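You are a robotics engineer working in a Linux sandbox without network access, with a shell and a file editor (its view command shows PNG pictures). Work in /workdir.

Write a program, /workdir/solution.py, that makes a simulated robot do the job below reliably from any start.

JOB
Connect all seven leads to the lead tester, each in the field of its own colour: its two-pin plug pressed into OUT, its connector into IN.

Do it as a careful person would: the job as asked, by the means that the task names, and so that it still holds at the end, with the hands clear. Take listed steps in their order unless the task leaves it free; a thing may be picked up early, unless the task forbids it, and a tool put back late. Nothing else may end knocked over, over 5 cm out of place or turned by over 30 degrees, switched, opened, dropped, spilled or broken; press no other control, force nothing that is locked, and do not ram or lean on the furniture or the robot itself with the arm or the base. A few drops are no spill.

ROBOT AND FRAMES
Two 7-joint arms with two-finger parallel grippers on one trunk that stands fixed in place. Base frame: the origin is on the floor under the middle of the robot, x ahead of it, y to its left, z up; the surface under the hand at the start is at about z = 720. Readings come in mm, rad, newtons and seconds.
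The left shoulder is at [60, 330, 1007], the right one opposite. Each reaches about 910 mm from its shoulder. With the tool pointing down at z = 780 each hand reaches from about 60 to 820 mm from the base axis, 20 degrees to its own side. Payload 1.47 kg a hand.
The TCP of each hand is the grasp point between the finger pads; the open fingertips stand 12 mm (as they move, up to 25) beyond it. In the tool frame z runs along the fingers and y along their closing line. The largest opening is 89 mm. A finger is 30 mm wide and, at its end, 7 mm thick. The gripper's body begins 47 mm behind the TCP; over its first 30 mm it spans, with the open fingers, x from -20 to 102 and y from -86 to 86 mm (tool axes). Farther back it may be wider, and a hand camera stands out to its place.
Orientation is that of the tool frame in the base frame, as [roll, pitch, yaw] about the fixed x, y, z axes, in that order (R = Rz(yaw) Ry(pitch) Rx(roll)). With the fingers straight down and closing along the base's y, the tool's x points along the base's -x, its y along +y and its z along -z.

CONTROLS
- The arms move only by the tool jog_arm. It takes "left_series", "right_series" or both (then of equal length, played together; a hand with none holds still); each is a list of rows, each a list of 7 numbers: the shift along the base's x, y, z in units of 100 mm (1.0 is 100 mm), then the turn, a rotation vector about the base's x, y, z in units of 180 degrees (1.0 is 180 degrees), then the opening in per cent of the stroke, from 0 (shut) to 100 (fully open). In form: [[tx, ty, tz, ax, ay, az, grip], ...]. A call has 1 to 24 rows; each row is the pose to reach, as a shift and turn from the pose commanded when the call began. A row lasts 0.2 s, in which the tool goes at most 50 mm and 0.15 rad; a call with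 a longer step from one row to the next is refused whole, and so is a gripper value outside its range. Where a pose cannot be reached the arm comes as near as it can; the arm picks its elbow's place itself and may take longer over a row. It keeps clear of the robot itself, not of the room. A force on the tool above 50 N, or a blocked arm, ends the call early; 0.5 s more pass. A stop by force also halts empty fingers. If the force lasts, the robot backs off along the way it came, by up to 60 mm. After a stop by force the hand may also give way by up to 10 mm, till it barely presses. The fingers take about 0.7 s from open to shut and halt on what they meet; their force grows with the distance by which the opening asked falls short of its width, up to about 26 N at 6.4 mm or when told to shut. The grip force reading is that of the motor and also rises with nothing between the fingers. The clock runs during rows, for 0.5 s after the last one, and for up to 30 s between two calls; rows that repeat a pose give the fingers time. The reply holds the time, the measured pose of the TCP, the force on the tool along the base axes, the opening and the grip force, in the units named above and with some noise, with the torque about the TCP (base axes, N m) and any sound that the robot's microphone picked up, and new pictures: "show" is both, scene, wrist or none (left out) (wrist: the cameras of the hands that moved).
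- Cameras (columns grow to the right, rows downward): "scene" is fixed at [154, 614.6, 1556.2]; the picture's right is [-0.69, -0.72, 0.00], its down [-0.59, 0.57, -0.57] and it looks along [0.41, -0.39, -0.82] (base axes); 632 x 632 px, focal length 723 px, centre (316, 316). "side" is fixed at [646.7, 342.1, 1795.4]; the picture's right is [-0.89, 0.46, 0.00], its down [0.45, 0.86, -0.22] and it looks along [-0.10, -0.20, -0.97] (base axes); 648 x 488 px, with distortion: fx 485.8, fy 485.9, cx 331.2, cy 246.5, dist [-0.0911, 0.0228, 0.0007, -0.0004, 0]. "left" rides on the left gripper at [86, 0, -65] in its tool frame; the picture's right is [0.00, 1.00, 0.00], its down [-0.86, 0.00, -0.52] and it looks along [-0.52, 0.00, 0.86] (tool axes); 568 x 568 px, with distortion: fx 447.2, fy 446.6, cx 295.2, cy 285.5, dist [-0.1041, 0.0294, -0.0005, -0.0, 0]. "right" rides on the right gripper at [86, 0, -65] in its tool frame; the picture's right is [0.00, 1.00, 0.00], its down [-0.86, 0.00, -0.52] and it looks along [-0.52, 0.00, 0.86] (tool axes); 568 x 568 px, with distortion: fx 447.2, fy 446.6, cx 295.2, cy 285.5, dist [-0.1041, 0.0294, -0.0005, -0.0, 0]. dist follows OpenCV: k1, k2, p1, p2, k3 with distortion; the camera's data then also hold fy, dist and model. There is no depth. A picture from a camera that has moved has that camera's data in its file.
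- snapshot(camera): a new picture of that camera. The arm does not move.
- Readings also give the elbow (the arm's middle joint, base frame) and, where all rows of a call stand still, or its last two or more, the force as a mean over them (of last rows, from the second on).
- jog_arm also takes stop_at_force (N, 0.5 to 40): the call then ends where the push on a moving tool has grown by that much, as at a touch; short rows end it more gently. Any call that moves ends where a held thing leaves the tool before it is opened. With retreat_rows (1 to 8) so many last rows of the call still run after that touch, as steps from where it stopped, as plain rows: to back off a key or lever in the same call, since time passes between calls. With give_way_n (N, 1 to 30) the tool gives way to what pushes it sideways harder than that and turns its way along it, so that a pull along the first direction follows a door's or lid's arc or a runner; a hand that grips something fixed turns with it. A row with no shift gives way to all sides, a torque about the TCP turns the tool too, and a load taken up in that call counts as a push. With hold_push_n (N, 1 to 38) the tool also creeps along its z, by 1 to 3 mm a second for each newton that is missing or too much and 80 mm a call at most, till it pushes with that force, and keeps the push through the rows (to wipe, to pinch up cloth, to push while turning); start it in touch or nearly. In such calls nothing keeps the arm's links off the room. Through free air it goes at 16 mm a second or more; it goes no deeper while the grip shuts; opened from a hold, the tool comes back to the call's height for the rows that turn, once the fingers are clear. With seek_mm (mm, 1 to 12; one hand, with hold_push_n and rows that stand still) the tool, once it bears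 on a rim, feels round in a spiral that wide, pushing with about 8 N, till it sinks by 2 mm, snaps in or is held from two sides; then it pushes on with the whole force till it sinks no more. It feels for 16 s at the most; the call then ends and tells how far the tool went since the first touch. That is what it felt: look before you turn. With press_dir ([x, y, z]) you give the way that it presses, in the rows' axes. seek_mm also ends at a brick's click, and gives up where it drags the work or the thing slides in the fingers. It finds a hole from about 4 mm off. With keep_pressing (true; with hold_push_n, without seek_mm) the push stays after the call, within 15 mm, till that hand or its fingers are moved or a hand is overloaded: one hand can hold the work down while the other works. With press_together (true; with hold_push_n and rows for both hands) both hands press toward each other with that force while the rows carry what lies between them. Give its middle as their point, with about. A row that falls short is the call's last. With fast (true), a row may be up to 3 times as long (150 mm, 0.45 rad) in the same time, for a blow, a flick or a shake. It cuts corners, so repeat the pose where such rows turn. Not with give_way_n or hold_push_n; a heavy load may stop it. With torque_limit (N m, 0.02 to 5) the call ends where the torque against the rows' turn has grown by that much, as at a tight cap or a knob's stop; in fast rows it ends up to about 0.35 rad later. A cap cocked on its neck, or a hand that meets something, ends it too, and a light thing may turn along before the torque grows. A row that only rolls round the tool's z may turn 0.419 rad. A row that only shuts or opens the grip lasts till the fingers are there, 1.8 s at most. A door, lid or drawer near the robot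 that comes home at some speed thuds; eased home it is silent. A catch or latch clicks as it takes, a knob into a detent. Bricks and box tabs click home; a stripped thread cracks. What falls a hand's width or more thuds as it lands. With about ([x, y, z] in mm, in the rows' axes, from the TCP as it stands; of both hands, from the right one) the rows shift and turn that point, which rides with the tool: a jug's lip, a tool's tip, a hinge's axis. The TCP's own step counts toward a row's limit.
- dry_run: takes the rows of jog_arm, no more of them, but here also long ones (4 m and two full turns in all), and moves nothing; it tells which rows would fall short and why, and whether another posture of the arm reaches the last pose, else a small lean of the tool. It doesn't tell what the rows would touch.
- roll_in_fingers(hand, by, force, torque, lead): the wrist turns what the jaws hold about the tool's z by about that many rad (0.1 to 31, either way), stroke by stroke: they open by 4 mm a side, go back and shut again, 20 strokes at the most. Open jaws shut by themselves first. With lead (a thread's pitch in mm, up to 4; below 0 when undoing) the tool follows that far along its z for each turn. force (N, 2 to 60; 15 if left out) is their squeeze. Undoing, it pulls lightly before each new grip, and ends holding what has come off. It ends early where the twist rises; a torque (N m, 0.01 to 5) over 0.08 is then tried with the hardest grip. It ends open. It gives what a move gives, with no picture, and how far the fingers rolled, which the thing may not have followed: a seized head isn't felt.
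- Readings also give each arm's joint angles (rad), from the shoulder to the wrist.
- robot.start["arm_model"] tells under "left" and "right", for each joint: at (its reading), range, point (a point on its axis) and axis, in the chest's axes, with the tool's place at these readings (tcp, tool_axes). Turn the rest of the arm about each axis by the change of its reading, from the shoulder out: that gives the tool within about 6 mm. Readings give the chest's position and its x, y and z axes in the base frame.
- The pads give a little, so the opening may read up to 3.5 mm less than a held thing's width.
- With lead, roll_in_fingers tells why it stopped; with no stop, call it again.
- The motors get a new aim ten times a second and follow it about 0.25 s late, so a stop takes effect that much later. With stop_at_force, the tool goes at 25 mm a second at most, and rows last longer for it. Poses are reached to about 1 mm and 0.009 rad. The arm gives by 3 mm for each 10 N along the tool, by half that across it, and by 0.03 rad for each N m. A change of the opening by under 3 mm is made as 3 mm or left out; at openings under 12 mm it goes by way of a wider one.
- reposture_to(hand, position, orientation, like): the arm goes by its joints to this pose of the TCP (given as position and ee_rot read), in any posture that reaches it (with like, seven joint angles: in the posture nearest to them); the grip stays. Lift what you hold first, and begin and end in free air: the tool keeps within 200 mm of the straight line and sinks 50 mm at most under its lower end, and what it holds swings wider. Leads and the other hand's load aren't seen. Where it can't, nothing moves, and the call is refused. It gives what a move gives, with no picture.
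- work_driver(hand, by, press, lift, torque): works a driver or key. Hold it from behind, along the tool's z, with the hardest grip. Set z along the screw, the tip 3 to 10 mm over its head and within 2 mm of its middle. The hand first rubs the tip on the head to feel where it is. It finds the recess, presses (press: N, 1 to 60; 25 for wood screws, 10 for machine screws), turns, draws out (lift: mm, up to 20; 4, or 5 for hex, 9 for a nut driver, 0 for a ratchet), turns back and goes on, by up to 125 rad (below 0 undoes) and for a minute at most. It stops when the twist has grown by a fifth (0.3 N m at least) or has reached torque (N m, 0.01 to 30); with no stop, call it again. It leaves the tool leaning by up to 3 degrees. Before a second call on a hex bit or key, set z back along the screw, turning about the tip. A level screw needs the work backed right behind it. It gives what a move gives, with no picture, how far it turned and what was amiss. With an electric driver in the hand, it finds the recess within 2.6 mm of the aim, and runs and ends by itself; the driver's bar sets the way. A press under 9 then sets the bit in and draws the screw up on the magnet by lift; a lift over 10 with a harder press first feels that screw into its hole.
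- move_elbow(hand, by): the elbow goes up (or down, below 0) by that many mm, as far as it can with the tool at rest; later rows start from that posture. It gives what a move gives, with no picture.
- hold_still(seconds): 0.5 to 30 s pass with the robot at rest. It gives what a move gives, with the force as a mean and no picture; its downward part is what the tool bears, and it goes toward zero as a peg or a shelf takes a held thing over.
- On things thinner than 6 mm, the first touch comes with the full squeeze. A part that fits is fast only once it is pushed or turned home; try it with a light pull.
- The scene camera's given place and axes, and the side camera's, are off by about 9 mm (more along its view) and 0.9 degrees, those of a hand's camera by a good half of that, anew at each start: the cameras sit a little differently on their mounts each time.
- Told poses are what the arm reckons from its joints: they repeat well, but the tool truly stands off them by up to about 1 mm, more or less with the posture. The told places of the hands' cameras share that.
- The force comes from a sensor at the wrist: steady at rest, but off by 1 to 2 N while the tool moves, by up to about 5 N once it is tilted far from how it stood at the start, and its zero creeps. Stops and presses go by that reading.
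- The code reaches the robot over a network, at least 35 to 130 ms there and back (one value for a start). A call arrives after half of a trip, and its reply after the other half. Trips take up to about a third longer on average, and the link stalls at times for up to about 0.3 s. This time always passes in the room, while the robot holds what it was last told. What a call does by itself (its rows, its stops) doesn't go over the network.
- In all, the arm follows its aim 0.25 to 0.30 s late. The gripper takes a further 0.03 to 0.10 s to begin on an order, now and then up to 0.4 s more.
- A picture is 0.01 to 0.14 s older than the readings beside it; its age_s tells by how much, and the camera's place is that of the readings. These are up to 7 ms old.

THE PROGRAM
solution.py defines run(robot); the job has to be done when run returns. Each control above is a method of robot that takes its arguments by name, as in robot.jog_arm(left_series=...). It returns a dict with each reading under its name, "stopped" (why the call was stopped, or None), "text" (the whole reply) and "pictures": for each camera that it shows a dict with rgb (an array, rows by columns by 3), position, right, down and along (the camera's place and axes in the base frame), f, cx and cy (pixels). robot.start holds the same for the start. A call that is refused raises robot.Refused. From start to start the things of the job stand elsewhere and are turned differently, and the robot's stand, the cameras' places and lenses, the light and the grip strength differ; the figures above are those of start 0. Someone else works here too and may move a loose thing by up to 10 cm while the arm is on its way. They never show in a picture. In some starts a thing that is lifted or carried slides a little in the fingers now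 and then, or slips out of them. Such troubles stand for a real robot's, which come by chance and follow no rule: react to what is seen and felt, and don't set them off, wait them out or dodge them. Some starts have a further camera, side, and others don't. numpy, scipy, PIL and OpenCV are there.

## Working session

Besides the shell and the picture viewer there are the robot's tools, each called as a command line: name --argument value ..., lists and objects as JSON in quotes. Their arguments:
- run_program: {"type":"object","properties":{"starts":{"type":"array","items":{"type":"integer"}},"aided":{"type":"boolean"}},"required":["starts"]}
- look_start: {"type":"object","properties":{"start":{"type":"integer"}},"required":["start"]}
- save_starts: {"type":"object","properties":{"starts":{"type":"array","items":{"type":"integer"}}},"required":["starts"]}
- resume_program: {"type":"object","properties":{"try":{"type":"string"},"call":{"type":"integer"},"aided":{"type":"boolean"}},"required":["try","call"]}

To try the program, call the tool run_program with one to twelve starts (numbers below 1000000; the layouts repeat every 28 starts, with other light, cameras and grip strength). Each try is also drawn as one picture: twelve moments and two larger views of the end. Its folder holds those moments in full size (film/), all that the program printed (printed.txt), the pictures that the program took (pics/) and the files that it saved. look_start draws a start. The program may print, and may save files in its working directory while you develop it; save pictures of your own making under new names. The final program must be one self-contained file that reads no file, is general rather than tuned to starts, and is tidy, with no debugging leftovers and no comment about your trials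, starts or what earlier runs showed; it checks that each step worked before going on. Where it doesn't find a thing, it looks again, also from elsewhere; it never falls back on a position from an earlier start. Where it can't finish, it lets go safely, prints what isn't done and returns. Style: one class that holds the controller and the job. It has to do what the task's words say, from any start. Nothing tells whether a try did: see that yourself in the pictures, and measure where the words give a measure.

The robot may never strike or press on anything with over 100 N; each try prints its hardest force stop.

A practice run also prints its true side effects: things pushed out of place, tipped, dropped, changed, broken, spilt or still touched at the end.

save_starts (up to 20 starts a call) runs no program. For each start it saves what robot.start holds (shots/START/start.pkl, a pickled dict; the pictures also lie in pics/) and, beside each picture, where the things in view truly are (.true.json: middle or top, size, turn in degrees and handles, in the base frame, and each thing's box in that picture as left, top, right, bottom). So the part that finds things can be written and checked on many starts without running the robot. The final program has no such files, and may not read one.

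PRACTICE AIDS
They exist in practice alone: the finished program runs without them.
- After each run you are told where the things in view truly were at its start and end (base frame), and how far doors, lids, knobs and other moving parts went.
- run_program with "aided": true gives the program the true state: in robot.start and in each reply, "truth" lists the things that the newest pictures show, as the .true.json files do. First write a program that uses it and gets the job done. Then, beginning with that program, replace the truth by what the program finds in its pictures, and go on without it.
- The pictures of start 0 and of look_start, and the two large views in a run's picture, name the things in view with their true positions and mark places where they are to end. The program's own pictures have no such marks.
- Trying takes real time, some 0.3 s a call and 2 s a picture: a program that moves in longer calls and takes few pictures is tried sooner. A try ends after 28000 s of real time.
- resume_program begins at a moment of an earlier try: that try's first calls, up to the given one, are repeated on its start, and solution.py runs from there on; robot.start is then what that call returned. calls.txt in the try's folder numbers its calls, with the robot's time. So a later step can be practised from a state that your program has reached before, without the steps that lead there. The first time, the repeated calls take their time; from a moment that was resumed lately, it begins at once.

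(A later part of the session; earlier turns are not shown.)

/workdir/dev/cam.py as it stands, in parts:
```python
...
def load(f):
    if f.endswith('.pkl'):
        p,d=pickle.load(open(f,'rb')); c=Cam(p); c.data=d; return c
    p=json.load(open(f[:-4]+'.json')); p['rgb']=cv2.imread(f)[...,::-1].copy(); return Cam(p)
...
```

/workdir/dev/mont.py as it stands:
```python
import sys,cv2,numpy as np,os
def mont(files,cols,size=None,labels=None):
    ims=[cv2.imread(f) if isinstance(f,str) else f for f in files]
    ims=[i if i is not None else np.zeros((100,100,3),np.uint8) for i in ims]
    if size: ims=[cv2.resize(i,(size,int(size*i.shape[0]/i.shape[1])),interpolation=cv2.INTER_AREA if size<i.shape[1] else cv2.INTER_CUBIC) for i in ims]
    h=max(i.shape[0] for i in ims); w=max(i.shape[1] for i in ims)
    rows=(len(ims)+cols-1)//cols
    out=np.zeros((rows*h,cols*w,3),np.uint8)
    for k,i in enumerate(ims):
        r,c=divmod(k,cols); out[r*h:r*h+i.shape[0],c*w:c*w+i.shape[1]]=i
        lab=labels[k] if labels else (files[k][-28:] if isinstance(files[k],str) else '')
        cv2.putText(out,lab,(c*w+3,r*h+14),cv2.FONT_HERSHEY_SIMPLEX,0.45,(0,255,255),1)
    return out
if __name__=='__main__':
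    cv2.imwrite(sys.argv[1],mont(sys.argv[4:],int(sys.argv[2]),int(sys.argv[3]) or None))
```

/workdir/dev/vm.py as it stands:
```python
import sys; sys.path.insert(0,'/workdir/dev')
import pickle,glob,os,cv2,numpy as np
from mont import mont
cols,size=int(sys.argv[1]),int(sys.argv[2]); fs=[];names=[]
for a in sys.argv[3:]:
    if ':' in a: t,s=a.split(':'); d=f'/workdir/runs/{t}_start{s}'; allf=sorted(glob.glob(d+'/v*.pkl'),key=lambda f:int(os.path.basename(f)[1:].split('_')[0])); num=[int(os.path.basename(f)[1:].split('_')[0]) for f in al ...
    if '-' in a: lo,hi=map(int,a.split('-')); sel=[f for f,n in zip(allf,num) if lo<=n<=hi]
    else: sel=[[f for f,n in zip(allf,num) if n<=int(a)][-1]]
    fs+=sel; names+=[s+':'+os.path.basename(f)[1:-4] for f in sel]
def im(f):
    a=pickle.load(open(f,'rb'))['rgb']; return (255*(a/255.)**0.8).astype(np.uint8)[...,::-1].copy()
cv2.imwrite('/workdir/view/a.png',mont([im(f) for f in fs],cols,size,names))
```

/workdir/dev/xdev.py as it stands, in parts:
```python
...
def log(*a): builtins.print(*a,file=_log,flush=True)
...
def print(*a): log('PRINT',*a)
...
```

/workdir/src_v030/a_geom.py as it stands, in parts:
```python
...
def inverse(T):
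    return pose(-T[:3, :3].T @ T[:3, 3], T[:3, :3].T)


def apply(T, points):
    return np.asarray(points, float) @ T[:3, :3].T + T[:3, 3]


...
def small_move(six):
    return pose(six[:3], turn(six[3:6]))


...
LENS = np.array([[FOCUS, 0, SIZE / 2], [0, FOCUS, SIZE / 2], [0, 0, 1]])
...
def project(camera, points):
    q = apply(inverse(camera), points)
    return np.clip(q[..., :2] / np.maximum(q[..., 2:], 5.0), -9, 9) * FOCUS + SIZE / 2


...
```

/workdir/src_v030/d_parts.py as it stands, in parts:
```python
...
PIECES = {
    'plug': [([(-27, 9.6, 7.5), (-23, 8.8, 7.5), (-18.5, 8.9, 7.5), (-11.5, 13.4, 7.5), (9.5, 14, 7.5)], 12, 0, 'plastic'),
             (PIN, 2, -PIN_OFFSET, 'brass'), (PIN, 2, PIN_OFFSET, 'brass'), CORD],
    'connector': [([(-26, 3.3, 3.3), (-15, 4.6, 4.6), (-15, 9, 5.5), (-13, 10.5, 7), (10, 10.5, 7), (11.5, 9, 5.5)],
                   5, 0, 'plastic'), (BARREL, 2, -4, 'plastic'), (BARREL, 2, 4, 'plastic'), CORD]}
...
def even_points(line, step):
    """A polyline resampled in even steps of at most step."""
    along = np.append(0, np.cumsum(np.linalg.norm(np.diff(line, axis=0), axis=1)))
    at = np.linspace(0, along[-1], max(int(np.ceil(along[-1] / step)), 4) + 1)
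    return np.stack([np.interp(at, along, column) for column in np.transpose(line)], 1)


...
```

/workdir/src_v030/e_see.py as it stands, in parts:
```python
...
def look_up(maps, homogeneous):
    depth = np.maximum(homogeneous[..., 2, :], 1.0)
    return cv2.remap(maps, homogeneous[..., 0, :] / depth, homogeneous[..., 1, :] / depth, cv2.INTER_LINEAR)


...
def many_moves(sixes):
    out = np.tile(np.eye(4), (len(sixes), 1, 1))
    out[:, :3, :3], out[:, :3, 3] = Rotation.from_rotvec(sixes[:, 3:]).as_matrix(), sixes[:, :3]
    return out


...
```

```bash
cd /workdir; cat > dev/ih.py <<'E'
# first looks over a socket: in-hand truth and outcome
import re,sys,glob
t=sys.argv[1]
for d in sorted(glob.glob(f'runs/{t}_start*'),key=lambda d:int(d.split('start')[1])):
    L=open(d+'/log.txt').read().split('\n'); out=[]
    for i,l in enumerate(L):
        if l.startswith('>line_up'):
            h=l.split()[1]; k=next(x for x in L[i:] if ' look ' in x)
            res=next(x for x in L[i:] if 'first touch' in x or 'heard' in x)
            n=re.search(r'#(\d+)',k)[1]
            m=re.search(r'inhand %s \[(.*?)\]'%h[0],k)
            tl=re.findall(r'(plug|connector):\[(.*?)\] yaw (\S+) tilt (\S+)',k)
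            tl=[x for x in tl if 795<float(x[1].split(',')[2])<830]
            went=re.search(r'first touch: \[(.*?)\]',res)
            out.append(f"{n}{tl[0][0][0]+':t'+str(round(float(tl[0][3]))) if tl else ''}{'['+','.join(str(int(float(x))) for x in m[1].split())+']' if m else ''}"+('+' if 'snap' in res else ' MISS('+(went[1].replace(' ','') if went else '')+')'))
    print(d.split('_')[1],' '.join(out))
E
python dev/ih.py 030
```

```text
start8 87+ 98+ 151+ 161+ 231p:t1[0,1,0]+ 241c:t1[-1,1,2]+ 304p:t1[-1,0,0]+ 314c:t1[-2,1,-1]+ 360p:t1[0,0,-1]+ 376c:t0[-1,0,0]+ 439p:t1[0,1,-1]+ 454c:t1[-2,1,1] MISS(-0.9,0.7,-6.0) 458c:t3[-1,0,1]+ 578p:t1[-3,0,1]+ 595c:t0[-1,0,-1]+
start9 96+ 112+ 168+ 178+ 244p:t1[1,0,2]+ 254c:t1[-1,1,0]+ 315p:t1[-1,0,1]+ 325c:t1[-1,0,0]+ 375p:t0[0,-1,-1]+ 392c:t1[1,1,-1]+ 448p:t1[0,-1,1]+ 463c:t0[-1,1,0]+ 520p:t1[0,0,-1]+ 536c:t0[1,0,1]+
start10 80+ 97+ 161+ 171+ 234p:t1[-1,1,1]+ 244c:t1[0,0,0]+ 301p:t1[-2,1,2]+ 311c:t1[0,-1,0]+ 363p:t0[0,1,-1]+ 378c:t1[1,0,1]+ 457p:t1[-1,1,1]+ 474c:t0[0,0,0]+ 531p:t2[3,1,0]+ 540c:t1[2,0,-1]+
start11 103+ 118+ 171 MISS(-11.7,-2.3,-12.5) 175 MISS(6.1,-1.2,-4.1) 189 MISS(7.0,1.8,-3.6) 202 MISS(2.7,-5.0,-2.3) 256+ 266+ 491p:t1[1,-1,-3]+ 501c:t18[2,1,2] MISS(-3.6,-1.2,-0.8) 505c:t16[1,1,2] MISS(-4.9,9.0,-0.8) 519c:t18[0,1,2] MISS(-0.2,-6.2,-1.1) 532c:t21[0,0,3] MISS(-6.2,-1.5,-0.9) 610p:t0[2,-1,0]+ 620c:t1[-1,1,2]+ 681p:t4[2,0,1]+ 691c:t0[-1,1,0]+ 737p:t1[1,0,0]+ 752c:t0[0,0,-1]+ 817p:t9[3,0,2] MISS(-0.4,0.1,-1.6) 821p:t23[3,0,4] MISS(3.3,-5.2,-2.2) 835p:t36[3,0,5] MISS(3.5,-5.1,-2.4) 848p:t49[7,0,6] MISS(-6.4,0.3,-0.8) 898p:t1[2,0,0]+ 908c:t2[1,1,0]+ 963p:t1[1,0,-2]+ 979c:t6[0,1,0]+
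start12 87+ 97+ 153+ 163+ 224p:t1[1,0,1]+ 234c:t1[0,-1,0]+ 295p:t1[-2,0,1]+ 305c:t1[-1,0,0]+ 357p:t1[4,1,-4] MISS(1.5,2.6,-5.2) 361p:t5[3,1,-3]+ 381c:t0[1,-1,0]+ 450p:t1[0,0,0]+ 460c:t0[0,0,2]+ 538p:t1[-1,0,0]+ 547c:t1[-1,-1,1]+
start13 105+ 121+ 184+ 200+ 270p:t2[-2,0,0]+ 280c:t0[-2,0,1]+ 349p:t1[-2,0,-1]+ 359c:t0[-1,0,0]+ 407p:t1[0,0,-1]+ 417c:t1[0,0,-1]+ 481p:t1[-1,0,-2]+ 495c:t0[0,0,-1]+ 549p:t1[1,0,0]+ 564c:t1[-1,0,0]+
start14 87 MISS(-1.8,-0.2,-12.3) 91+ 117+ 180+ 190 MISS(-4.0,1.6,-9.4) 194 MISS(-3.6,-0.8,-9.8) 271p:t1[1,1,1] MISS(-0.4,-0.1,-8.6) 275p:t2[0,1,2]+ 295c:t1[1,0,1]+ 355p:t1[0,0,1]+ 365c:t0[0,0,0]+ 420p:t1[2,0,0]+ 435c:t1[2,0,1]+ 523p:t2[6,0,0]+ 540c:t8[1,0,1] MISS(-5.7,-8.5,0.2) 544c:t8[0,0,0]+ 607p:t1[1,1,1]+ 616c:t1[1,0,1]+
start15 80+ 91+ 150+ 160+ 229p:t1[-2,1,2]+ 238c:t1[0,0,1]+ 294p:t1[-1,0,-1]+ 309c:t0[0,1,1]+ 359p:t0[0,1,1]+ 369c:t0[1,1,0]+ 414p:t1[-1,2,0]+ 424c:t0[1,1,0]+ 476p:t1[0,1,1]+ 485c:t1[0,0,0]+
start16 101+ 116+ 176+ 192+ 254p:t0[1,0,-1]+ 264c:t1[1,0,2]+ 326p:t1[-1,1,-1]+ 336c:t0[1,0,-2]+ 386p:t1[0,1,-1]+ 396c:t1[1,0,0]+ 485p:t0[0,0,-1]+ 495c:t0[1,-1,0]+ 541p:t1[0,0,-1]+ 557c:t1[0,0,1]+
start17 95+ 128+ 189+ 199+ 335p:t1[0,1,-1]+ 345c:t12[0,0,2] MISS(-5.5,-1.5,-10.0) 349c:t15[-3,-1,4]+ 421p:t1[-1,0,0]+ 431c:t3[0,0,-1]+ 476p:t1[0,0,0]+ 486c:t1[1,-1,0]+ 554p:t1[1,1,0]+ 564c:t1[0,-1,-3]+ 616p:t1[0,0,-1]+ 626c:t1[0,0,0]+
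start18 89 MISS(-0.7,0.1,-5.7) 93+ 113+ 173+ 183+ 275p:t1[0,-1,0]+ 285c:t0[-1,0,3]+ 348p:t1[0,0,0]+ 358c:t2[-1,0,-2]+ 406p:t0[1,1,-1]+ 415c:t1[0,0,0]+ 509p:t0[1,0,0]+ 518c:t0[1,0,1]+ 568p:t1[0,0,0]+ 584c:t1[1,0,0]+
start19 95+ 106+ 158+ 173+ 273p:t1[3,1,-1]+ 283c:t7[1,-1,-2]+ 340p:t6[-1,1,1]+ 355c:t0[0,0,-2]+ 410p:t1[1,0,0]+ 420c:t5[3,0,1]+ 517p:t3[-1,0,-2]+ 527c:t1[2,1,-3]+ 581p:t1[0,0,-1]+ 596c:t9[3,1,1] MISS(-9.5,4.3,-0.7) 600c:t2[1,1,-1]+
```

```bash
cd /workdir; python - <<'E'
import pickle
v=pickle.load(open('runs/030_start11/v821_l.pkl','rb'))
print(v.keys()); print([t for t in v['truth'] if 'red' in t['name']])
print(v['rgb'].shape)
E
cat src/a_geom.py | sed -n 1,146p
```

```text
dict_keys(['rgb', 'outside', 'told', 'pose', 'hand', 'tool', 'gap', 'truth', 'tester', 'white'])
[{'name': 'red lead', 'centre': [557.0, 27.0, 897.0], 'corners': [[552.0, 143.0, 845.0], [559.0, -93.0, 930.0], [574.0, -95.0, 945.0], [572.0, 143.0, 861.0]], 'top_z': 951.0}, {'name': 'red lead plug', 'centre': [541.0, 142.0, 821.0], 'size': [29.0, 15.0, 54.0], 'yaw': 97.0, 'tilt': 23, 'foot_top_z': [793.0, 849.0]}, {'name': 'red lead connector', 'centre': [543.0, -88.0, 911.0], 'size': [21.0, 14.0, 52.0], 'yaw': 74.0, 'tilt': 43, 'foot_top_z': [887.0, 935.0]}]
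(640, 640, 3)
import functools
import itertools

import numpy as np
import cv2
from scipy.optimize import least_squares
from scipy.spatial import cKDTree
from scipy.spatial.transform import Rotation

X, Y, Z = np.eye(3)
HANDS = ('left', 'right')
SIDE = {'left': 1, 'right': -1}
OPEN = 88.9
DOWN = np.diag([-1.0, 1.0, -1.0])
TABLE = 720.0


# ---------------------------------------------------------------- geometry
# A pose is a 4 x 4 matrix in mm.

def turn(vector):
    return cv2.Rodrigues(np.asarray(vector, float))[0]


def turn_vector(matrix):
    return Rotation.from_matrix(matrix[:3, :3]).as_rotvec()


def pose(position=(0, 0, 0), axes=np.eye(3)):
    out = np.eye(4)
    out[:3, :3], out[:3, 3] = axes, position
    return out


def inverse(T):
    return pose(-T[:3, :3].T @ T[:3, 3], T[:3, :3].T)


def apply(T, points):
    return np.asarray(points, float) @ T[:3, :3].T + T[:3, 3]


def shifted(T, by):
    return pose(T[:3, 3] + by, T[:3, :3])


def small_move(six):
    return pose(six[:3], turn(six[3:6]))


def flat_pose(x, y, z, yaw):
    return pose((x, y, z), turn(Z * yaw))


def yaw_of(T):
    return np.arctan2(T[1, 0], T[0, 0])


def unit(vector):
    return vector / max(np.linalg.norm(vector), 1e-9)


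def distance(A, B):
    """How far two poses are apart: mm and rad."""
    return np.linalg.norm(A[:3, 3] - B[:3, 3]), np.linalg.norm(turn_vector(A @ inverse(B)))


def is_near(A, B, mm, rad):
    return bool((np.array(distance(A, B)) < (mm, rad)).all())


# ---------------------------------------------------------------- cameras
# A view is a dict: a hand camera's picture freed of distortion, the camera's pose as told and as calibrated,
# and the mask of the pixels that are blind (outside the picture or on the fingers).

SIZE, FOCUS = 640, 447.0
LENS = np.array([[FOCUS, 0, SIZE / 2], [0, FOCUS, SIZE / 2], [0, 0, 1]])
RAYS = (np.stack([*np.meshgrid(np.arange(SIZE), np.arange(SIZE)), np.ones((SIZE, SIZE))], -1)
        @ np.linalg.inv(LENS).T).astype(np.float32)
CAMERA = np.array([86.0, 0.0, -65.0])


def make_view(picture, hand, tool, gap, mount):
    u, _, vt = np.linalg.svd(np.array([picture[k] for k in ('right', 'down', 'along')], float).T)
    lens = np.array([[picture['f'], 0, picture['cx']], [0, picture.get('fy', picture['f']), picture['cy']], [0, 0, 1]])
    places = cv2.initUndistortRectifyMap(lens, np.array(picture.get('dist', np.zeros(5)), float), None, LENS,
                                         (SIZE, SIZE), cv2.CV_32FC2)[0]
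    rgb = np.ascontiguousarray(picture['rgb'])
    view = {'rgb': cv2.remap(rgb, places, None, cv2.INTER_CUBIC, borderMode=cv2.BORDER_REPLICATE),
            'outside': ((places < 1) | (places > np.array(rgb.shape[1::-1]) - 2)).any(-1),
            'told': pose(picture['position'], u @ vt), 'hand': hand, 'tool': tool, 'gap': gap}
    return mounted(view, mount)


def mounted(view, mount):
    """Sets the camera's pose, and what follows from it, for a correction of its mount."""
    view['pose'] = view['told'] @ mount
    fingers = covered(view, *(apply(view['tool'], block) for block in finger_blocks(view['gap'])))
    view['blind'] = cv2.dilate(fingers, np.ones((11, 11), np.uint8)) | view['outside']
    view['blind'][[0, -1]] = view['blind'][:, [0, -1]] = 1
    return view


def project(camera, points):
    q = apply(inverse(camera), points)
    return np.clip(q[..., :2] / np.maximum(q[..., 2:], 5.0), -9, 9) * FOCUS + SIZE / 2


def covered(view, *bodies):
    """Mask of the pixels that show these convex bodies (each a set of points in the base frame)."""
    mask = np.zeros((SIZE, SIZE), np.uint8)
    for points in bodies:
        cv2.fillConvexPoly(mask, cv2.convexHull(np.round(project(view['pose'], points)).astype(np.int32)), 1)
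    return mask


def open_sight(view, pixels):
    return sample(view['blind'], pixels) == 0


def sample(image, pixels):
    pixels = pixels.astype(np.float32)
    return cv2.remap(image, pixels[..., 0], pixels[..., 1], cv2.INTER_LINEAR, borderMode=cv2.BORDER_REPLICATE)


def grid(x0, x1, y0, y1, step):
    """Points of a plane's patch; rows run along x and columns along y."""
    x, y = np.meshgrid(np.arange(x0, x1 + step / 2, step), np.arange(y0, y1 + step / 2, step), indexing='ij')
    return np.stack([x, y, np.zeros_like(x)], -1)


def box_points(half_x, half_y, z0, z1, step):
    """A list of points that fill a box."""
    return (grid(-half_x, half_x, -half_y, half_y, step)[:, :, None] + Z * np.arange(z0, z1 + 1, step)[:, None]).reshape(-1, 3)


def peak(score):
    """Place (row, column; between the cells) and height of a map's maximum."""
    at = np.array(np.unravel_index(np.argmax(score), score.shape))
    fine = at.astype(float)
    for axis, step in enumerate(np.eye(2, dtype=int)):
        if 0 < at[axis] < score.shape[axis] - 1:
            a, b, c = score[tuple(at - step)], score[tuple(at)], score[tuple(at + step)]
            fine[axis] += 0.5 * (a - c) / min(a - 2 * b + c, -1e-9)
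    return fine, float(score[tuple(at)])
```

```bash
cd /workdir; cat > dev/held.py <<'E'
def rim_points(kind):
    """Points on the edges that a held part shows to the hand's camera; +1 on those along it, -1 on those across."""
    points = []
    for sections, squareness, offset, _ in PIECES[kind][:-1]:
        x, width, height = even_points(np.array(sections, float), 1.5).T
        top = height * (squareness > 2) * 0.8
        points += [np.c_[x, offset + side * width, top, np.ones(len(x))] for side in (1, -1)]
        for at in (0, -1) if squareness > 2 else (-1,):
            y = np.linspace(-0.8, 0.8, int(width[at]) + 2) * width[at]
            points.append(np.c_[np.full(len(y), x[at]), offset + y, np.full(len(y), top[at]), -np.ones(len(y))])
    return np.vstack(points)


def seen_in_hand(view, kind, part, blur=1.0, floor=0.02, norm=3.0):
    levels = cv2.GaussianBlur(np.log(view['rgb'] + np.float32(15)), (0, 0), blur)
    down, across = ((slope ** 2).sum(-1) for slope in np.gradient(levels, axis=(0, 1)))
    edges = (across - down) / (cv2.GaussianBlur(across + down, (0, 0), norm) + floor ** 2)
    rim = rim_points(kind)
    corners = np.c_[rim[:, :3], np.ones(len(rim))].T
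    best = np.zeros(3)
    def sc(tries):
        poses = part @ many_moves(np.c_[tries[:, 0], 0 * tries[:, 0], tries[:, 1], 0 * tries[:, 0], np.radians(tries[:, 2]), 0 * tries[:, 0]])
        at = (LENS @ inverse(view['pose'])[:3] @ poses @ corners).astype(np.float32)
        return np.clip(look_up(edges, at) * rim[:, 3], -0.3, 9).mean(1)
    tries = np.array(list(itertools.product(np.arange(-7, 7.1, 0.5), np.arange(-7, 7.1, 1), np.arange(-40, 41, 2))))
    scores = sc(tries)
    return tries, scores
E
cat > dev/t_held.py <<'E'
import re,sys,glob,pickle,os
exec(''.join(open(f).read() for f in sorted(glob.glob('/workdir/src/[a-h]*.py'))))
data=[]
for d in sorted(glob.glob('/workdir/runs/030_start*'),key=lambda d:int(d.split('start')[1])):
    L=open(d+'/log.txt').read().split('\n')
    states=sorted(int(f[-8:-4].lstrip('e')) for f in glob.glob(d+'/state*.pkl'))
    for i,l in enumerate(L):
        if l.startswith('>line_up'):
            h=l.split()[1]; k=next(x for x in L[i:] if ' look ' in x); n=int(re.search(r'#(\d+)',k)[1])
            st=pickle.load(open(d+'/state%03d.pkl'%max(s for s in states if s<n),'rb'))
            v=pickle.load(open(d+f'/v{n:03d}_{h[0]}.pkl','rb')); hold=st['held'][h]
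            t=[t for t in v['truth'] if t['name']=='%s lead %s'%hold['end']]
            res=next(x for x in L[i:] if 'first touch' in x or 'heard' in x)
            data.append(dict(name=d.split('start')[1]+':'+str(n),rgb=v['rgb'],pose=v['pose'],part=v['tool']@inverse(hold['grip']),grip=hold['grip'],tool=v['tool'],end=hold['end'],truth=t[0] if t else None,ok='snap' in res))
pickle.dump(data,open('/workdir/dev/held.pkl','wb')); print(len(data))
E
python dev/t_held.py
cat > dev/t_held2.py <<'E'
import re,sys,glob,pickle,os
exec(''.join(open(f).read() for f in sorted(glob.glob('/workdir/src/[a-h]*.py'))))
exec(open('/workdir/dev/held.py').read())
sys.path.insert(0,'/workdir/dev'); from mont import mont
data=pickle.load(open('/workdir/dev/held.pkl','rb')); out=[]; ims=[];names=[]
for d in data:
    tries,sc=seen_in_hand(d,d['end'][1],d['part']); b=tries[np.argmax(sc)]
    near=(np.abs(tries)<=(2,2,2)).all(1)
    t=d['truth']; off=apply(inverse(d['part']),t['centre']) if t else None
    d['fit']=b; d['sc']=sc.max(); d['near']=sc[near].max(); d['off']=off
    if d['name'] in sys.argv[1:]:
        im=cv2.resize((255*(d['rgb']/255.)**0.8).astype(np.uint8)[...,::-1][260:600,150:490].copy(),None,fx=2,fy=2,interpolation=cv2.INTER_CUBIC)
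        p=d['part']@small_move(np.array([b[0],0,b[1],0,np.radians(b[2]),0]))
        for u in project(d['pose'],apply(p,rim_points(d['end'][1])[:,:3])): cv2.circle(im,tuple(np.round((u-(150,260))*2+0.5).astype(int).tolist()),1,(255,0,255),-1)
        ims.append(im); names.append(d['name']+str(b))
for kind in PIECES:
    g=[d for d in data if d['end'][1]==kind and d['truth'] and d['truth'].get('tilt',0)<=2]
    e=np.array([[d['fit'][0]-d['off'][0],d['fit'][1]-d['off'][2],d['fit'][2],d['sc']] for d in g]); print(kind,len(g),'median',np.median(e,0).round(1),'p10',np.percentile(e,10,0).round(1),'p90',np.percentile(e,90,0).round(1))
for d in data:
    t=d['truth']
    if (t and t.get('tilt',0)>3) or abs(d['fit'][2])>4 or np.abs(d['fit'][:2]).max()>4: print(d['name'],d['end'][0][:3],d['end'][1][0],d['fit'],'%.2f/%.2f'%(d['sc'],d['near']),t and (t.get('tilt'),d['off'].round()[[0,2]].tolist()),'' if d['ok'] else 'MISS')
if ims: cv2.imwrite('/workdir/view/a.png',mont(ims,3,450,names))
E
python dev/t_held2.py 8:231 8:241 8:578 8:595 11:817 11:501 | head -70
```

```text
190
plug 59 median [0.1 1.9 0.  1. ] p10 [ -1.6  -0.8 -16.4   0.7] p90 [ 1.5  6.9 10.   1.3]
connector 54 median [  1.1   1.3 -16.    0.8] p10 [ -0.5  -5.6 -35.4   0.7] p90 [ 4.1  6.6 20.4  1. ]
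8:98 gre c [  6.5   2.  -40. ] 0.71/0.51 None 
8:161 gre c [ -6.5  -5.  -36. ] 0.76/0.65 None 
8:241 bro c [ 0.5 -2.  -6. ] 0.88/0.84 (1, [-1.0, 2.0]) 
8:314 blu c [ 0.5 -5.  -6. ] 0.78/0.63 (1, [-2.0, -1.0]) 
8:376 whi c [  1.5   7.  -20. ] 0.78/0.62 (0, [-1.0, 0.0]) 
8:454 red c [ -1.5   3.  -20. ] 0.82/0.66 (1, [-2.0, 1.0]) MISS
8:458 red c [  1.  -1. -16.] 0.79/0.66 (3, [-1.0, 1.0]) 
8:595 bla c [ -1.   4. -22.] 0.91/0.79 (0, [-1.0, -1.0]) 
9:96 gre p [  7.  -4. -36.] 0.75/0.72 None 
9:112 gre c [ -2.5   6.  -24. ] 0.81/0.77 None 
9:178 gre c [-3. -5. -8.] 0.76/0.70 None 
9:244 bro p [-1.5  6.   8. ] 0.86/0.79 (1, [1.0, 2.0]) 
9:254 bro c [ 0.5 -4.  -6. ] 0.90/0.74 (1, [-1.0, -0.0]) 
9:315 blu p [ 2. -7. 10.] 0.89/0.73 (1, [-1.0, 1.0]) 
9:325 blu c [ -0.5   5.  -28. ] 0.60/0.40 (1, [-1.0, 0.0]) 
9:375 whi p [-0.5  0.   6. ] 0.90/0.85 (0, [0.0, -1.0]) 
9:392 whi c [1.5 3.  6. ] 0.78/0.76 (1, [1.0, -1.0]) 
9:463 red c [-1. -3. 26.] 0.70/0.66 (0, [-1.0, 0.0]) 
9:520 bla p [ 0.5  1.  -6. ] 1.18/1.15 (1, [0.0, -1.0]) 
9:536 bla c [ 0.5 -2.  -6. ] 0.92/0.89 (0, [1.0, 1.0]) 
10:80 gre p [  1.   7. -16.] 0.63/0.50 None 
10:97 gre c [  5.5   7.  -24. ] 1.03/0.50 None 
10:161 gre p [-3.5  6.  12. ] 0.63/0.57 None 
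10:171 gre c [  4.5   7.  -22. ] 0.67/0.51 None 
10:234 bro p [ -1.   7. -24.] 0.73/0.56 (1, [-1.0, 1.0]) 
10:301 blu p [-2.  4. -8.] 0.65/0.53 (1, [-2.0, 2.0]) 
10:311 blu c [ 0.5 -5.  -2. ] 0.82/0.63 (1, [-0.0, -0.0]) 
10:363 whi p [  1.   7. -16.] 0.73/0.56 (0, [0.0, -1.0]) 
10:378 whi c [ 7. -2. 32.] 0.54/0.38 (1, [1.0, 1.0]) 
10:457 red p [-2.  5.  8.] 0.75/0.72 (1, [-1.0, 1.0]) 
10:474 red c [  1.5   7.  -34. ] 0.83/0.62 (0, [0.0, -0.0]) 
10:531 bla p [  0.5   7.  -32. ] 0.64/0.44 (2, [3.0, -0.0]) 
10:540 bla c [  3.  -1. -12.] 0.76/0.70 (1, [2.0, -1.0]) 
11:103 gre p [  7.  -6. -30.] 0.53/0.48 None 
11:118 gre c [  1.5   7.  -26. ] 0.83/0.78 None 
11:171 gre p [ 3.5  3.  -6. ] 0.75/0.27 None MISS
11:175 gre p [-1.  7. 26.] 0.81/0.58 None MISS
11:189 gre p [  4.5  -7.  -32. ] 0.82/0.64 None MISS
11:202 gre p [-3.  4. 40.] 0.68/0.56 None MISS
11:256 gre p [-3.5  7.   8. ] 0.60/0.39 None 
11:266 gre c [ -1.  -2. -12.] 0.91/0.72 None 
11:491 bro p [  1.   4. -14.] 0.76/0.58 (1, [1.0, -3.0]) 
11:501 bro c [ 1.  7. -2.] 1.03/0.72 (18, [2.0, 2.0]) MISS
11:505 bro c [  1.5   7.  -40. ] 0.95/0.73 (16, [1.0, 2.0]) MISS
11:519 bro c [  0.   6. -12.] 0.91/0.49 (18, [1.0, 2.0]) MISS
11:532 bro c [  2.  -7. -24.] 1.12/0.85 (21, [-0.0, 3.0]) MISS
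11:610 bro p [ 3. -6. 34.] 0.72/0.62 (0, [2.0, 0.0]) 
11:620 bro c [ -1.5   4.  -26. ] 0.91/0.66 (1, [-1.0, 2.0]) 
11:681 blu p [  1.   6. -22.] 0.78/0.52 (4, [2.0, 1.0]) 
11:691 blu c [ -2.5   4.  -22. ] 0.87/0.75 (0, [-1.0, 0.0]) 
11:737 whi p [-0.5  5.  16. ] 0.78/0.64 (1, [1.0, 0.0]) 
11:817 red p [0. 7. 8.] 0.89/0.56 (9, [3.0, 2.0]) MISS
11:821 red p [ -0.5   7.  -12. ] 0.81/0.57 (23, [3.0, 4.0]) MISS
11:835 red p [  4.5  -7.  -22. ] 0.76/0.55 (36, [3.0, 5.0]) MISS
11:848 red p [  7.  -7. -40.] 0.76/0.45 (49, [4.0, 6.0]) MISS
11:898 red p [  2.   6. -40.] 0.63/0.35 (1, [2.0, 0.0]) 
11:908 red c [  2.5   7.  -22. ] 0.97/0.85 (2, [1.0, -0.0]) 
11:963 bla p [  2.   6. -18.] 0.85/0.64 (1, [1.0, -2.0]) 
11:979 bla c [  0.5   7.  -34. ] 1.07/0.81 (6, [0.0, -0.0]) 
12:87 gre p [  1.5   6.  -16. ] 0.69/0.45 None 
12:97 gre c [  5.   7. -36.] 0.67/0.44 None 
12:153 gre p [-3.5  7.  16. ] 0.75/0.57 None 
12:163 gre c [ -2.   7. -10.] 0.54/0.23 None 
12:224 bro p [  0.5   7.  -18. ] 0.80/0.61 (1, [1.0, 1.0]) 
12:234 bro c [  3.   7. -34.] 0.82/0.38 (1, [-0.0, 0.0]) 
12:295 blu p [-4.  7.  8.] 0.78/0.66 (1, [-2.0, 1.0]) 
12:305 blu c [  3.5   5.  -28. ] 0.68/0.50 (1, [-1.0, -0.0]) 
12:357 whi p [ 1.5  4.  20. ] 0.72/0.28 (1, [4.0, -4.0]) MISSException ignored on flushing sys.stdout:
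BrokenPipeError: [Errno 32] Broken pipe
```

View /workdir/view/a.png

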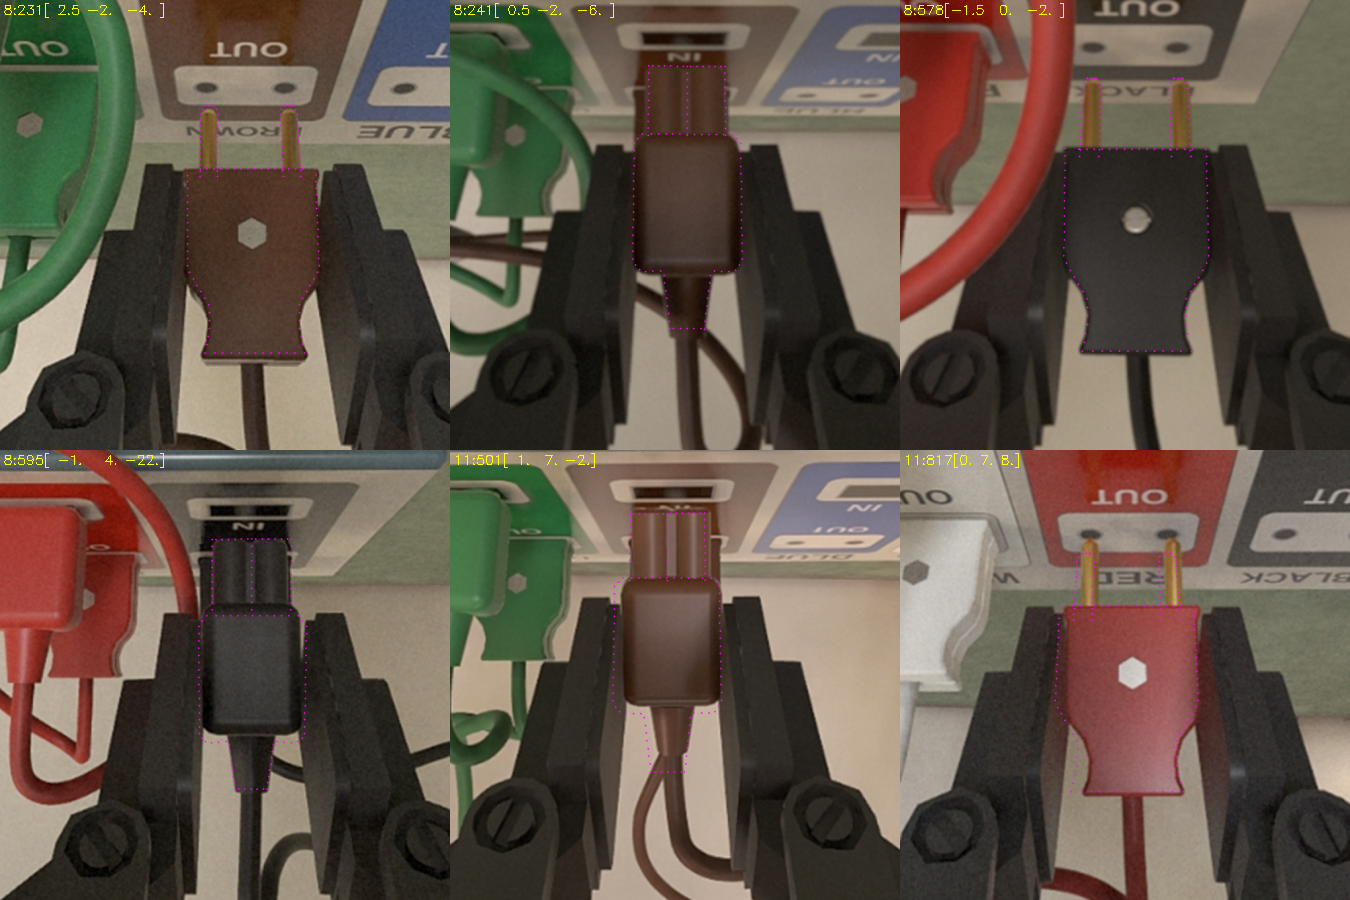

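```bash
cd /workdir; E=160 W=200 python dev/sg.py 030 17 212 300 | cut -c1-900; echo ======;  E=160 W=200 python dev/sg.py 030 11 272 372 | cut -c1-700
```

```text
 212r(485,-76,980)
>let_go
>aim plan(right connector pick [763.7 109.9 749.3] x=[44 55 71] z=[44 55 -71] grip [-19.8 0. 22.3] x=[71 0 71] z=[71 0 -71] w=21.0 cost=2.6) 214r(760,107,899) 215r(764,110,820) 216LOOKr P[738,158,727] y-38 t90 C[778,125,727] y-38 t90; 217r(766,109,775)g34.9 218r(765,109,749)F1,1,3 219r(764,109,749)F0,1,4g21.1 220r(644,35,980)g0.0 «heard: thud row 11 (right hand): the held thing left the tool» 221r(644,34,980)g9.9 222r(631,18,1031) 223r(592,18,1031) 224r(591,18,1031)
>locate brown 225r(560,-113,1270) 226LOOKr P[737,157,727] y-41 t90 C[715,179,729] y-7 t80;
fits 1 () 227repr(204,-418,1122) 228l(380,300,1059) 229LOOKl 230l(520,289,1060) 231LOOKl 232l(520,100,1060) 233LOOKl 234l(370,100,1060) 235LOOKl 236repl(202,418,1121) 237r(379,-300,1060) 238LOOKr 239r(521,-290,1061) 240LOOKr 241r(519,-20,1059) 242LOOKr 243r(370,-20,1060) 244LOOKr
fits 8 () pfit(like=0.45 score=5721 [736.1 158.4 727.5] x=[65 76 0] z=[0 0 100]) pfit(like=0.44 score=5738 [736.1 158.4 727.5] x=[65 76 0] z=[0 0 100])
>look_closely brown [736.1 158.4 727.5] 245r(734,37,884)F1,0,3 246LOOKr
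fits 1 () pfit(like=0.40 score=955 [736.2 157.6 727.5] x=[66 75 0] z=[0 0 100]) cfit(like=0.17 score=766 [715.1 175. 727.] x=[0 100 0] z=[0 0 100])
fits 1 () cfit(like=0.63 score=737 [713.8 177.8 727.] x=[12 99 0] z=[0 0 100]) cfit(like=0.63 score=742 [713.8 177.8 727.] x=[12 99 0] z=[0 0 100])
>aim plan(left plug~ pick [705.7 123.1 746.5] x=[66 75 0] z=[0 0 -100] grip [-46. 0. 19.] x=[100 0 0] z=[0 0 -100] w=3.0 cost=8.0) 247r(690,14,1035) 248repr(203,-417,1121) 249repl(667,135,1012) 250l(705,123,816) 251LOOKl 252l(706,123,773)g16.3 253l(706,124,750)F0,0,6 254l(707,123,750)F2,-1,4g7.0 255l(680,132,865)g0.0 «row 5 (left hand): the held thing left the tool»
>let_go 256l(680,132,865)g9.9 257l(680,132,920) 258l(640,131,980) 259l(640,132,980)
>locate brown 260l(593,-15,1154) 261LOOKl P[744,151,727] y-47 t90 C[713,186,729] y-11 t82; 262l(579,182,1161) 263LOOKl
fits 2 () cfit(like=0.83 score=1805 [710.6 189.7 727.] x=[16 99 0] z=[0 0 100]) cfit(like=0.82 score=1799 [710.6 189.7 727.] x=[16 99 0] z=[0 0 100])
>look_closely brown [710.6 189.7 727.] 264l(649,69,870) 265LOOKl 266l(633,215,905) 267LOOKl
fits 2 () cfit(like=0.84 score=1657 [710.8 187.9 727.] x=[16 99 0] z=[0 0 100]) cfit(like=0.84 score=1666 [710.8 188. 727.] x=[16 99 0] z=[0 0 100])
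fits 2 () pfit(like=0.84 score=1926 [742.1 154.1 727.5] x=[73 68 0] z=[0 0 100]) pfit(like=0.83 score=1942 [742.1 154.1 727.5] x=[73 68 0] z=[0 0 100])
>aim plan(left connector~ pick [710.5 186.5 748.] x=[16 99 0] z=[0 0 -100] grip [-1.5 0. 21.] x=[100 0 0] z=[0 0 -100] w=21.0 cost=3.5) 268l(710,188,819) 269LOOKl 270l(711,185,772)g35.2 271l(711,186,748) 272l(711,186,748)g21.1 273l(448,142,1160) 274l(418,-19,906) 275l(430,19,770) 276l(430,20,751) «row 3 (left hand): touch» 277l(430,20,751)g30.1 278l(429,20,805) 279l(390,20,980) 280l(390,20,980)
>look_closely brown [430.2 21.6 729.8] 281l(405,-107,876) 282LOOKl P[401,-191,727] y39 t90 C[431,36,730] y2 t77; 283l(397,46,921) 284LOOKl
fits 2 () cfit(like=0.84 score=1633 [429.9 36.5 727.] x=[-8 100 0] z=[0 0 100]) cfit(like=0.84 score=1618 [429.9 36.5 727.] x=[-8 100 0] z=[0 0 100])
fits 2 ()
>aim plan(right connector pick [431.6 16.8 749.3] x=[-6 70 71] z=[-6 70 -71] grip [-19.8 0. 22.3] x=[71 0 71] z=[71 0 -71] w=21.0 cost=1.7) 285l(397,46,1018) 286repl(202,417,1121) 287repr(432,16,1019) 288r(432,18,820) 289LOOKr 290r(431,16,774)g34.9 291r(432,16,750) 292r(432,16,750)g21.1 293r(464,-28,1160) 294r(485,-60,1160)
>catch left 295repl(364,108,1050) 296l(364,108,984)
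======
 272r(438,-58,980)
>let_go
>aim plan(right connector pick [752. 49.8 749.3] x=[19 68 71] z=[19 68 -71] grip [-19.8 0. 22.3] x=[71 0 71] z=[71 0 -71] w=21.0 cost=2.6) 274r(753,50,822) 275LOOKr P[708,84,727] y-15 t90 C[758,68,727] y-15 t90; 276r(750,48,772)g35.7 277r(751,49,750) 278r(751,49,750)g21.2 279r(432,16,1159) 280r(442,-60,1160)
>catch left 281repl(322,108,1049) 282l(321,108,984) 288LOOKl P[583,-78,878] y132 t37 C[442,-61,1129] y-90 t49 inhand r [ 2 -1 0]; 289l(321,108,1049) 290repl(281,-41,1046) 291l(281,-42,1046) 292LOOKl 293LOOKr
fits 3 ('hanging',) 294r(413,-9,1151) 295repl(321,107,1049) 296l(322,108,984) 302LOOKl P[580,-49,888] y143 t44 C[413,-11,1120] y-90 t49 inhand r [ 2 -1 1]; 303l(322,109,1050) 304repl(282,-41,1048) 305l(281,-41,1046) 306LOOKl P[580,-48,888] y143 t44 C[413,-11,1120] y-90 t49 inhand r [ 2 -1 1]; 307LOOKr
fits 3 ('hanging',) 308r(413,-110,1149) 309repl(322,107,1050) 310l(322,108,984) 316LOOKl P[580,-48,888] y143 t44 C[413,-110,1119] y-90 t49 inhand r [ 2 -1 0]; 317l(322,108,1050) 318repl(281,-41,1047) 319l(281,-41,1047) 320LOOKl 321LOOKr
fits 3 ('hanging',)
<see_hanging SETBACK its hanging end is not in sight
<catch SETBACK its hanging end is not in sight
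>catch left 322repl(203,417,1121) 323r(442,-60,1160) 324repr(443,-61,1160) 325repr(443,-61,1160) 326repl(322,107,1050) 327l(321,108,984) 333LOOKl P[587,-90,880] y114 t37 C[442,-62,1129] y-90 t49 inhand r [ 2 -1 0]; 334l(321,108,1049) 335repl(281,-42,1047) 336l(281,-41,1047) 337LOOKl 338LOOKr
fits 3 ('hanging',) 339r(412,-10,1150) 340repl(322,108,1050) 341l(321,108,984) 347LOOKl P[585,-58,892] y131 t45 C[412,-11,1119] y-90 t49 inhand r [ 2 -1 0]; 348l(321,108,1049) 349repl(281,-41,1048) 350l(281,-42,1046) 351LOOKl 352LOOKr
fits 3 ('hanging',) 353r(413,-111,1150) 354repl(322,107,1050) 355l(322,108,984) 361LOOKl P[567,-103,875] y102 t38 C[412,-111,1120] y-90 t49 inhand r [ 1 -1 0]; 362l(321,108,1049) 363repl(280,-41,1046) 364l(281,-41,1047) 365LOOKl P[566,-104,874] y101 t38 C[412,-111,1120] y-90 t49 inhand r [ 1 -1 0]; 366LOOKr
fits 3 ('hanging',)
<see_hanging SETBACK its hanging end is not in sight
<catch SETBACK its hanging end is not in sight
>let_go
>put_down right 367repl(202,417,1120) 368r(389,-71,1118) 369r(362,140,772) 370r(363,140,750) «row 3 (right hand): touch» 371r(363,140,750)g29.9 372r(367,101,788)
```

```bash
cd /workdir; python dev/vm.py 3 420 030:11 275 292 293 365 366 270; cp view/a.png view/b.png;  E=160 W=200 python dev/sg.py 030 11 372 460 | cut -c1-500
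```

```text
 372r(367,101,788)g29.9 373r(327,102,981) 374r(327,102,981)
>look_closely brown [360.4 159.5 727.6] 375r(327,102,1012) 376repr(203,-418,1121) 377repl(368,113,1022) 378l(368,112,919) 379LOOKl P[561,-142,788] y179 t74 C[377,121,731] y2 t90; 380l(353,263,892) 381LOOKl
fits 2 () cfit(like=0.86 score=1520 [377.1 121. 730.6] x=[-5 100 -2] z=[-100 -5 8]) cfit(like=0.85 score=1540 [377.2 121.4 730.3] x=[-6 100 0] z=[-98 -6 17])
fits 2 ()
>locate brown 382l(361,79,1040) 383LOOKl 384l(337,278,1036) 385LOOKl
fits 2 () cfit(like=0.84 score=1583 [377.5 120.9 729.7] x=[-5 100 1] z=[98 5 -20]) cfit(like=0.81 score=1474 [375.7 122.1 736.4] x=[5 90 -43] z=[-98 13 15])
>look_closely brown [377.5 120.9 729.7] 386l(393,64,917) 387LOOKl 388l(377,214,901) 389LOOKl
fits 2 () cfit(like=0.87 score=1537 [377.6 121.3 730.2] x=[-6 100 2] z=[98 6 -18]) cfit(like=0.84 score=1400 [376.7 122.2 733.6] x=[3 95 -30] z=[99 -7 -15])
fits 2 ()
>aim plan(left connector~ pick [378.4 119.5 747.6] x=[-6 100 2] z=[-4 2 -100] grip [-1.5 -17.5 0.] x=[100 0 0] z=[0 100 0] w=14.0 cost=7.5) 390l(376,214,1038) 391repl(381,120,1015) 392l(381,120,818) 393LOOKl 394l(379,120,772)g28.4 395l(378,119,747) 396l(378,119,747)g13.9 397l(376,-87,1161) 398l(370,80,769) 399l(370,80,746) «row 3 (left hand): touch» 400l(369,80,746)g22.9 401l(369,80,801) 402l(329,80,980) 403l(329,80,980)
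>look_closely brown [369.3 81.1 729.] 404l(314,-42,870) 405LOOKl P[406,-209,742] y154 t90 C[366,82,732] y86 t80; 406l(293,102,908) 407LOOKl
fits 2 () cfit(like=0.83 score=1370 [366.8 83.3 733.2] x=[7 99 -10] z=[-100 7 -1]) cfit(like=0.83 score=1367 [366.8 83.3 733.] x=[7 99 -10] z=[-100 6 -1])
fits 2 ()
>locate brown 408l(306,-79,1020) 409LOOKl 410l(285,120,1030) 411LOOKl
fits 2 () pfit(like=0.85 score=2136 [407.3 -209.4 739.2] x=[-46 -89 2] z=[-1 3 100]) cfit(like=0.84 score=1404 [366. 84.7 735.7] x=[13 92 -38] z=[-99 13 -2])
>look_closely brown [407.3 -209.4 739.2] 412repl(203,417,1121) 413repr(396,-172,1018) 414r(394,-173,931) 415LOOKr 416r(394,-172,1018) 417repr(422,-320,1039) 418r(421,-319,900) 419LOOKr
fits 2 () pfit(like=0.83 score=1913 [406.2 -208.2 741.2] x=[-44 -90 1] z=[-1 1 100]) pfit(like=0.82 score=1898 [406.2 -208.1 741.1] x=[-44 -90 1] z=[-1 1 100])
fits 2 ()
>look_closely brown [366. 84.7 735.7] 420r(362,134,926) 421LOOKr 422r(386,-16,901) 423LOOKr
fits 2 () cfit(like=0.86 score=1336 [365.2 84.2 732.6] x=[11 97 -22] z=[99 -10 3]) cfit(like=0.86 score=1421 [365.8 82.5 729.8] x=[6 100 -6] z=[-100 6 2])
fits 2 ()
>aim plan(left connector~ pick [363.6 73.8 750.4] x=[10 99 13] z=[4 12 -99] grip [-14.1 -15.1 0.] x=[94 -34 0] z=[34 94 0] w=14.0 cost=4.0) 424r(385,-16,1038) 425repr(203,-418,1121) 426repl(362,74,1015) 427l(362,74,821) 428LOOKl 429l(365,69,774)g27.5 430l(365,70,750) 431l(365,70,750)g13.9 432l(375,-117,1160) 433l(370,80,770) 434l(370,79,749) «row 3 (left hand): touch» 435l(370,79,749)g22.9 436l(372,61,801) 437l(334,62,979) 438l(332,61,980)
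>look_closely brown [368.3 93.4 734.1] 439l(312,-29,875) 440LOOKl P[433,-91,729] y159 t84 C[360,63,730] y172 t76; 441l(290,115,913) 442LOOKl
fits 2 () cfit(like=0.82 score=1619 [362.1 63.8 727.] x=[5 100 0] z=[0 0 100]) cfit(like=0.82 score=1610 [362.1 63.8 727.] x=[5 100 0] z=[0 0 100])
fits 2 ()
>aim plan(right connector pick [361.1 44. 749.3] x=[3 71 71] z=[3 71 -71] grip [-19.8 0. 22.3] x=[71 0 71] z=[71 0 -71] w=21.0 cost=1.5) 443l(290,116,1033) 444repl(202,418,1121) 445repr(361,44,1018) 446r(362,44,820) 447LOOKr P[432,-93,729] y160 t81 C[360,62,727] y177 t90;
>look_closely brown [360.3 64. 731.] 448r(335,92,924) 449LOOKr P[432,-92,727] y160 t90 C[360,62,727] y179 t90; 450r(364,-57,885) 451LOOKr
fits 2 () cfit(like=0.88 score=1685 [359. 62. 727.] x=[1 100 0] z=[0 0 100]) cfit(like=0.88 score=1697 [359. 62.1 727.] x=[1 100 0] z=[0 0 100])
fits 2 ()
>aim plan(right connector pick [358.8 42.3 749.3] x=[1 71 71] z=[1 71 -71] grip [-19.8 0. 22.3] x=[71 0 71] z=[71 0 -71] w=21.0 cost=1.5) 452r(358,42,819) 453LOOKr 454r(359,42,774)g34.5 455r(358,42,749) 456r(358,42,750)g21.2 457r(408,-18,1160) 458r(443,-60,1160)
>catch left 459repl(322,108,1050) 460l(322,107,984)
```

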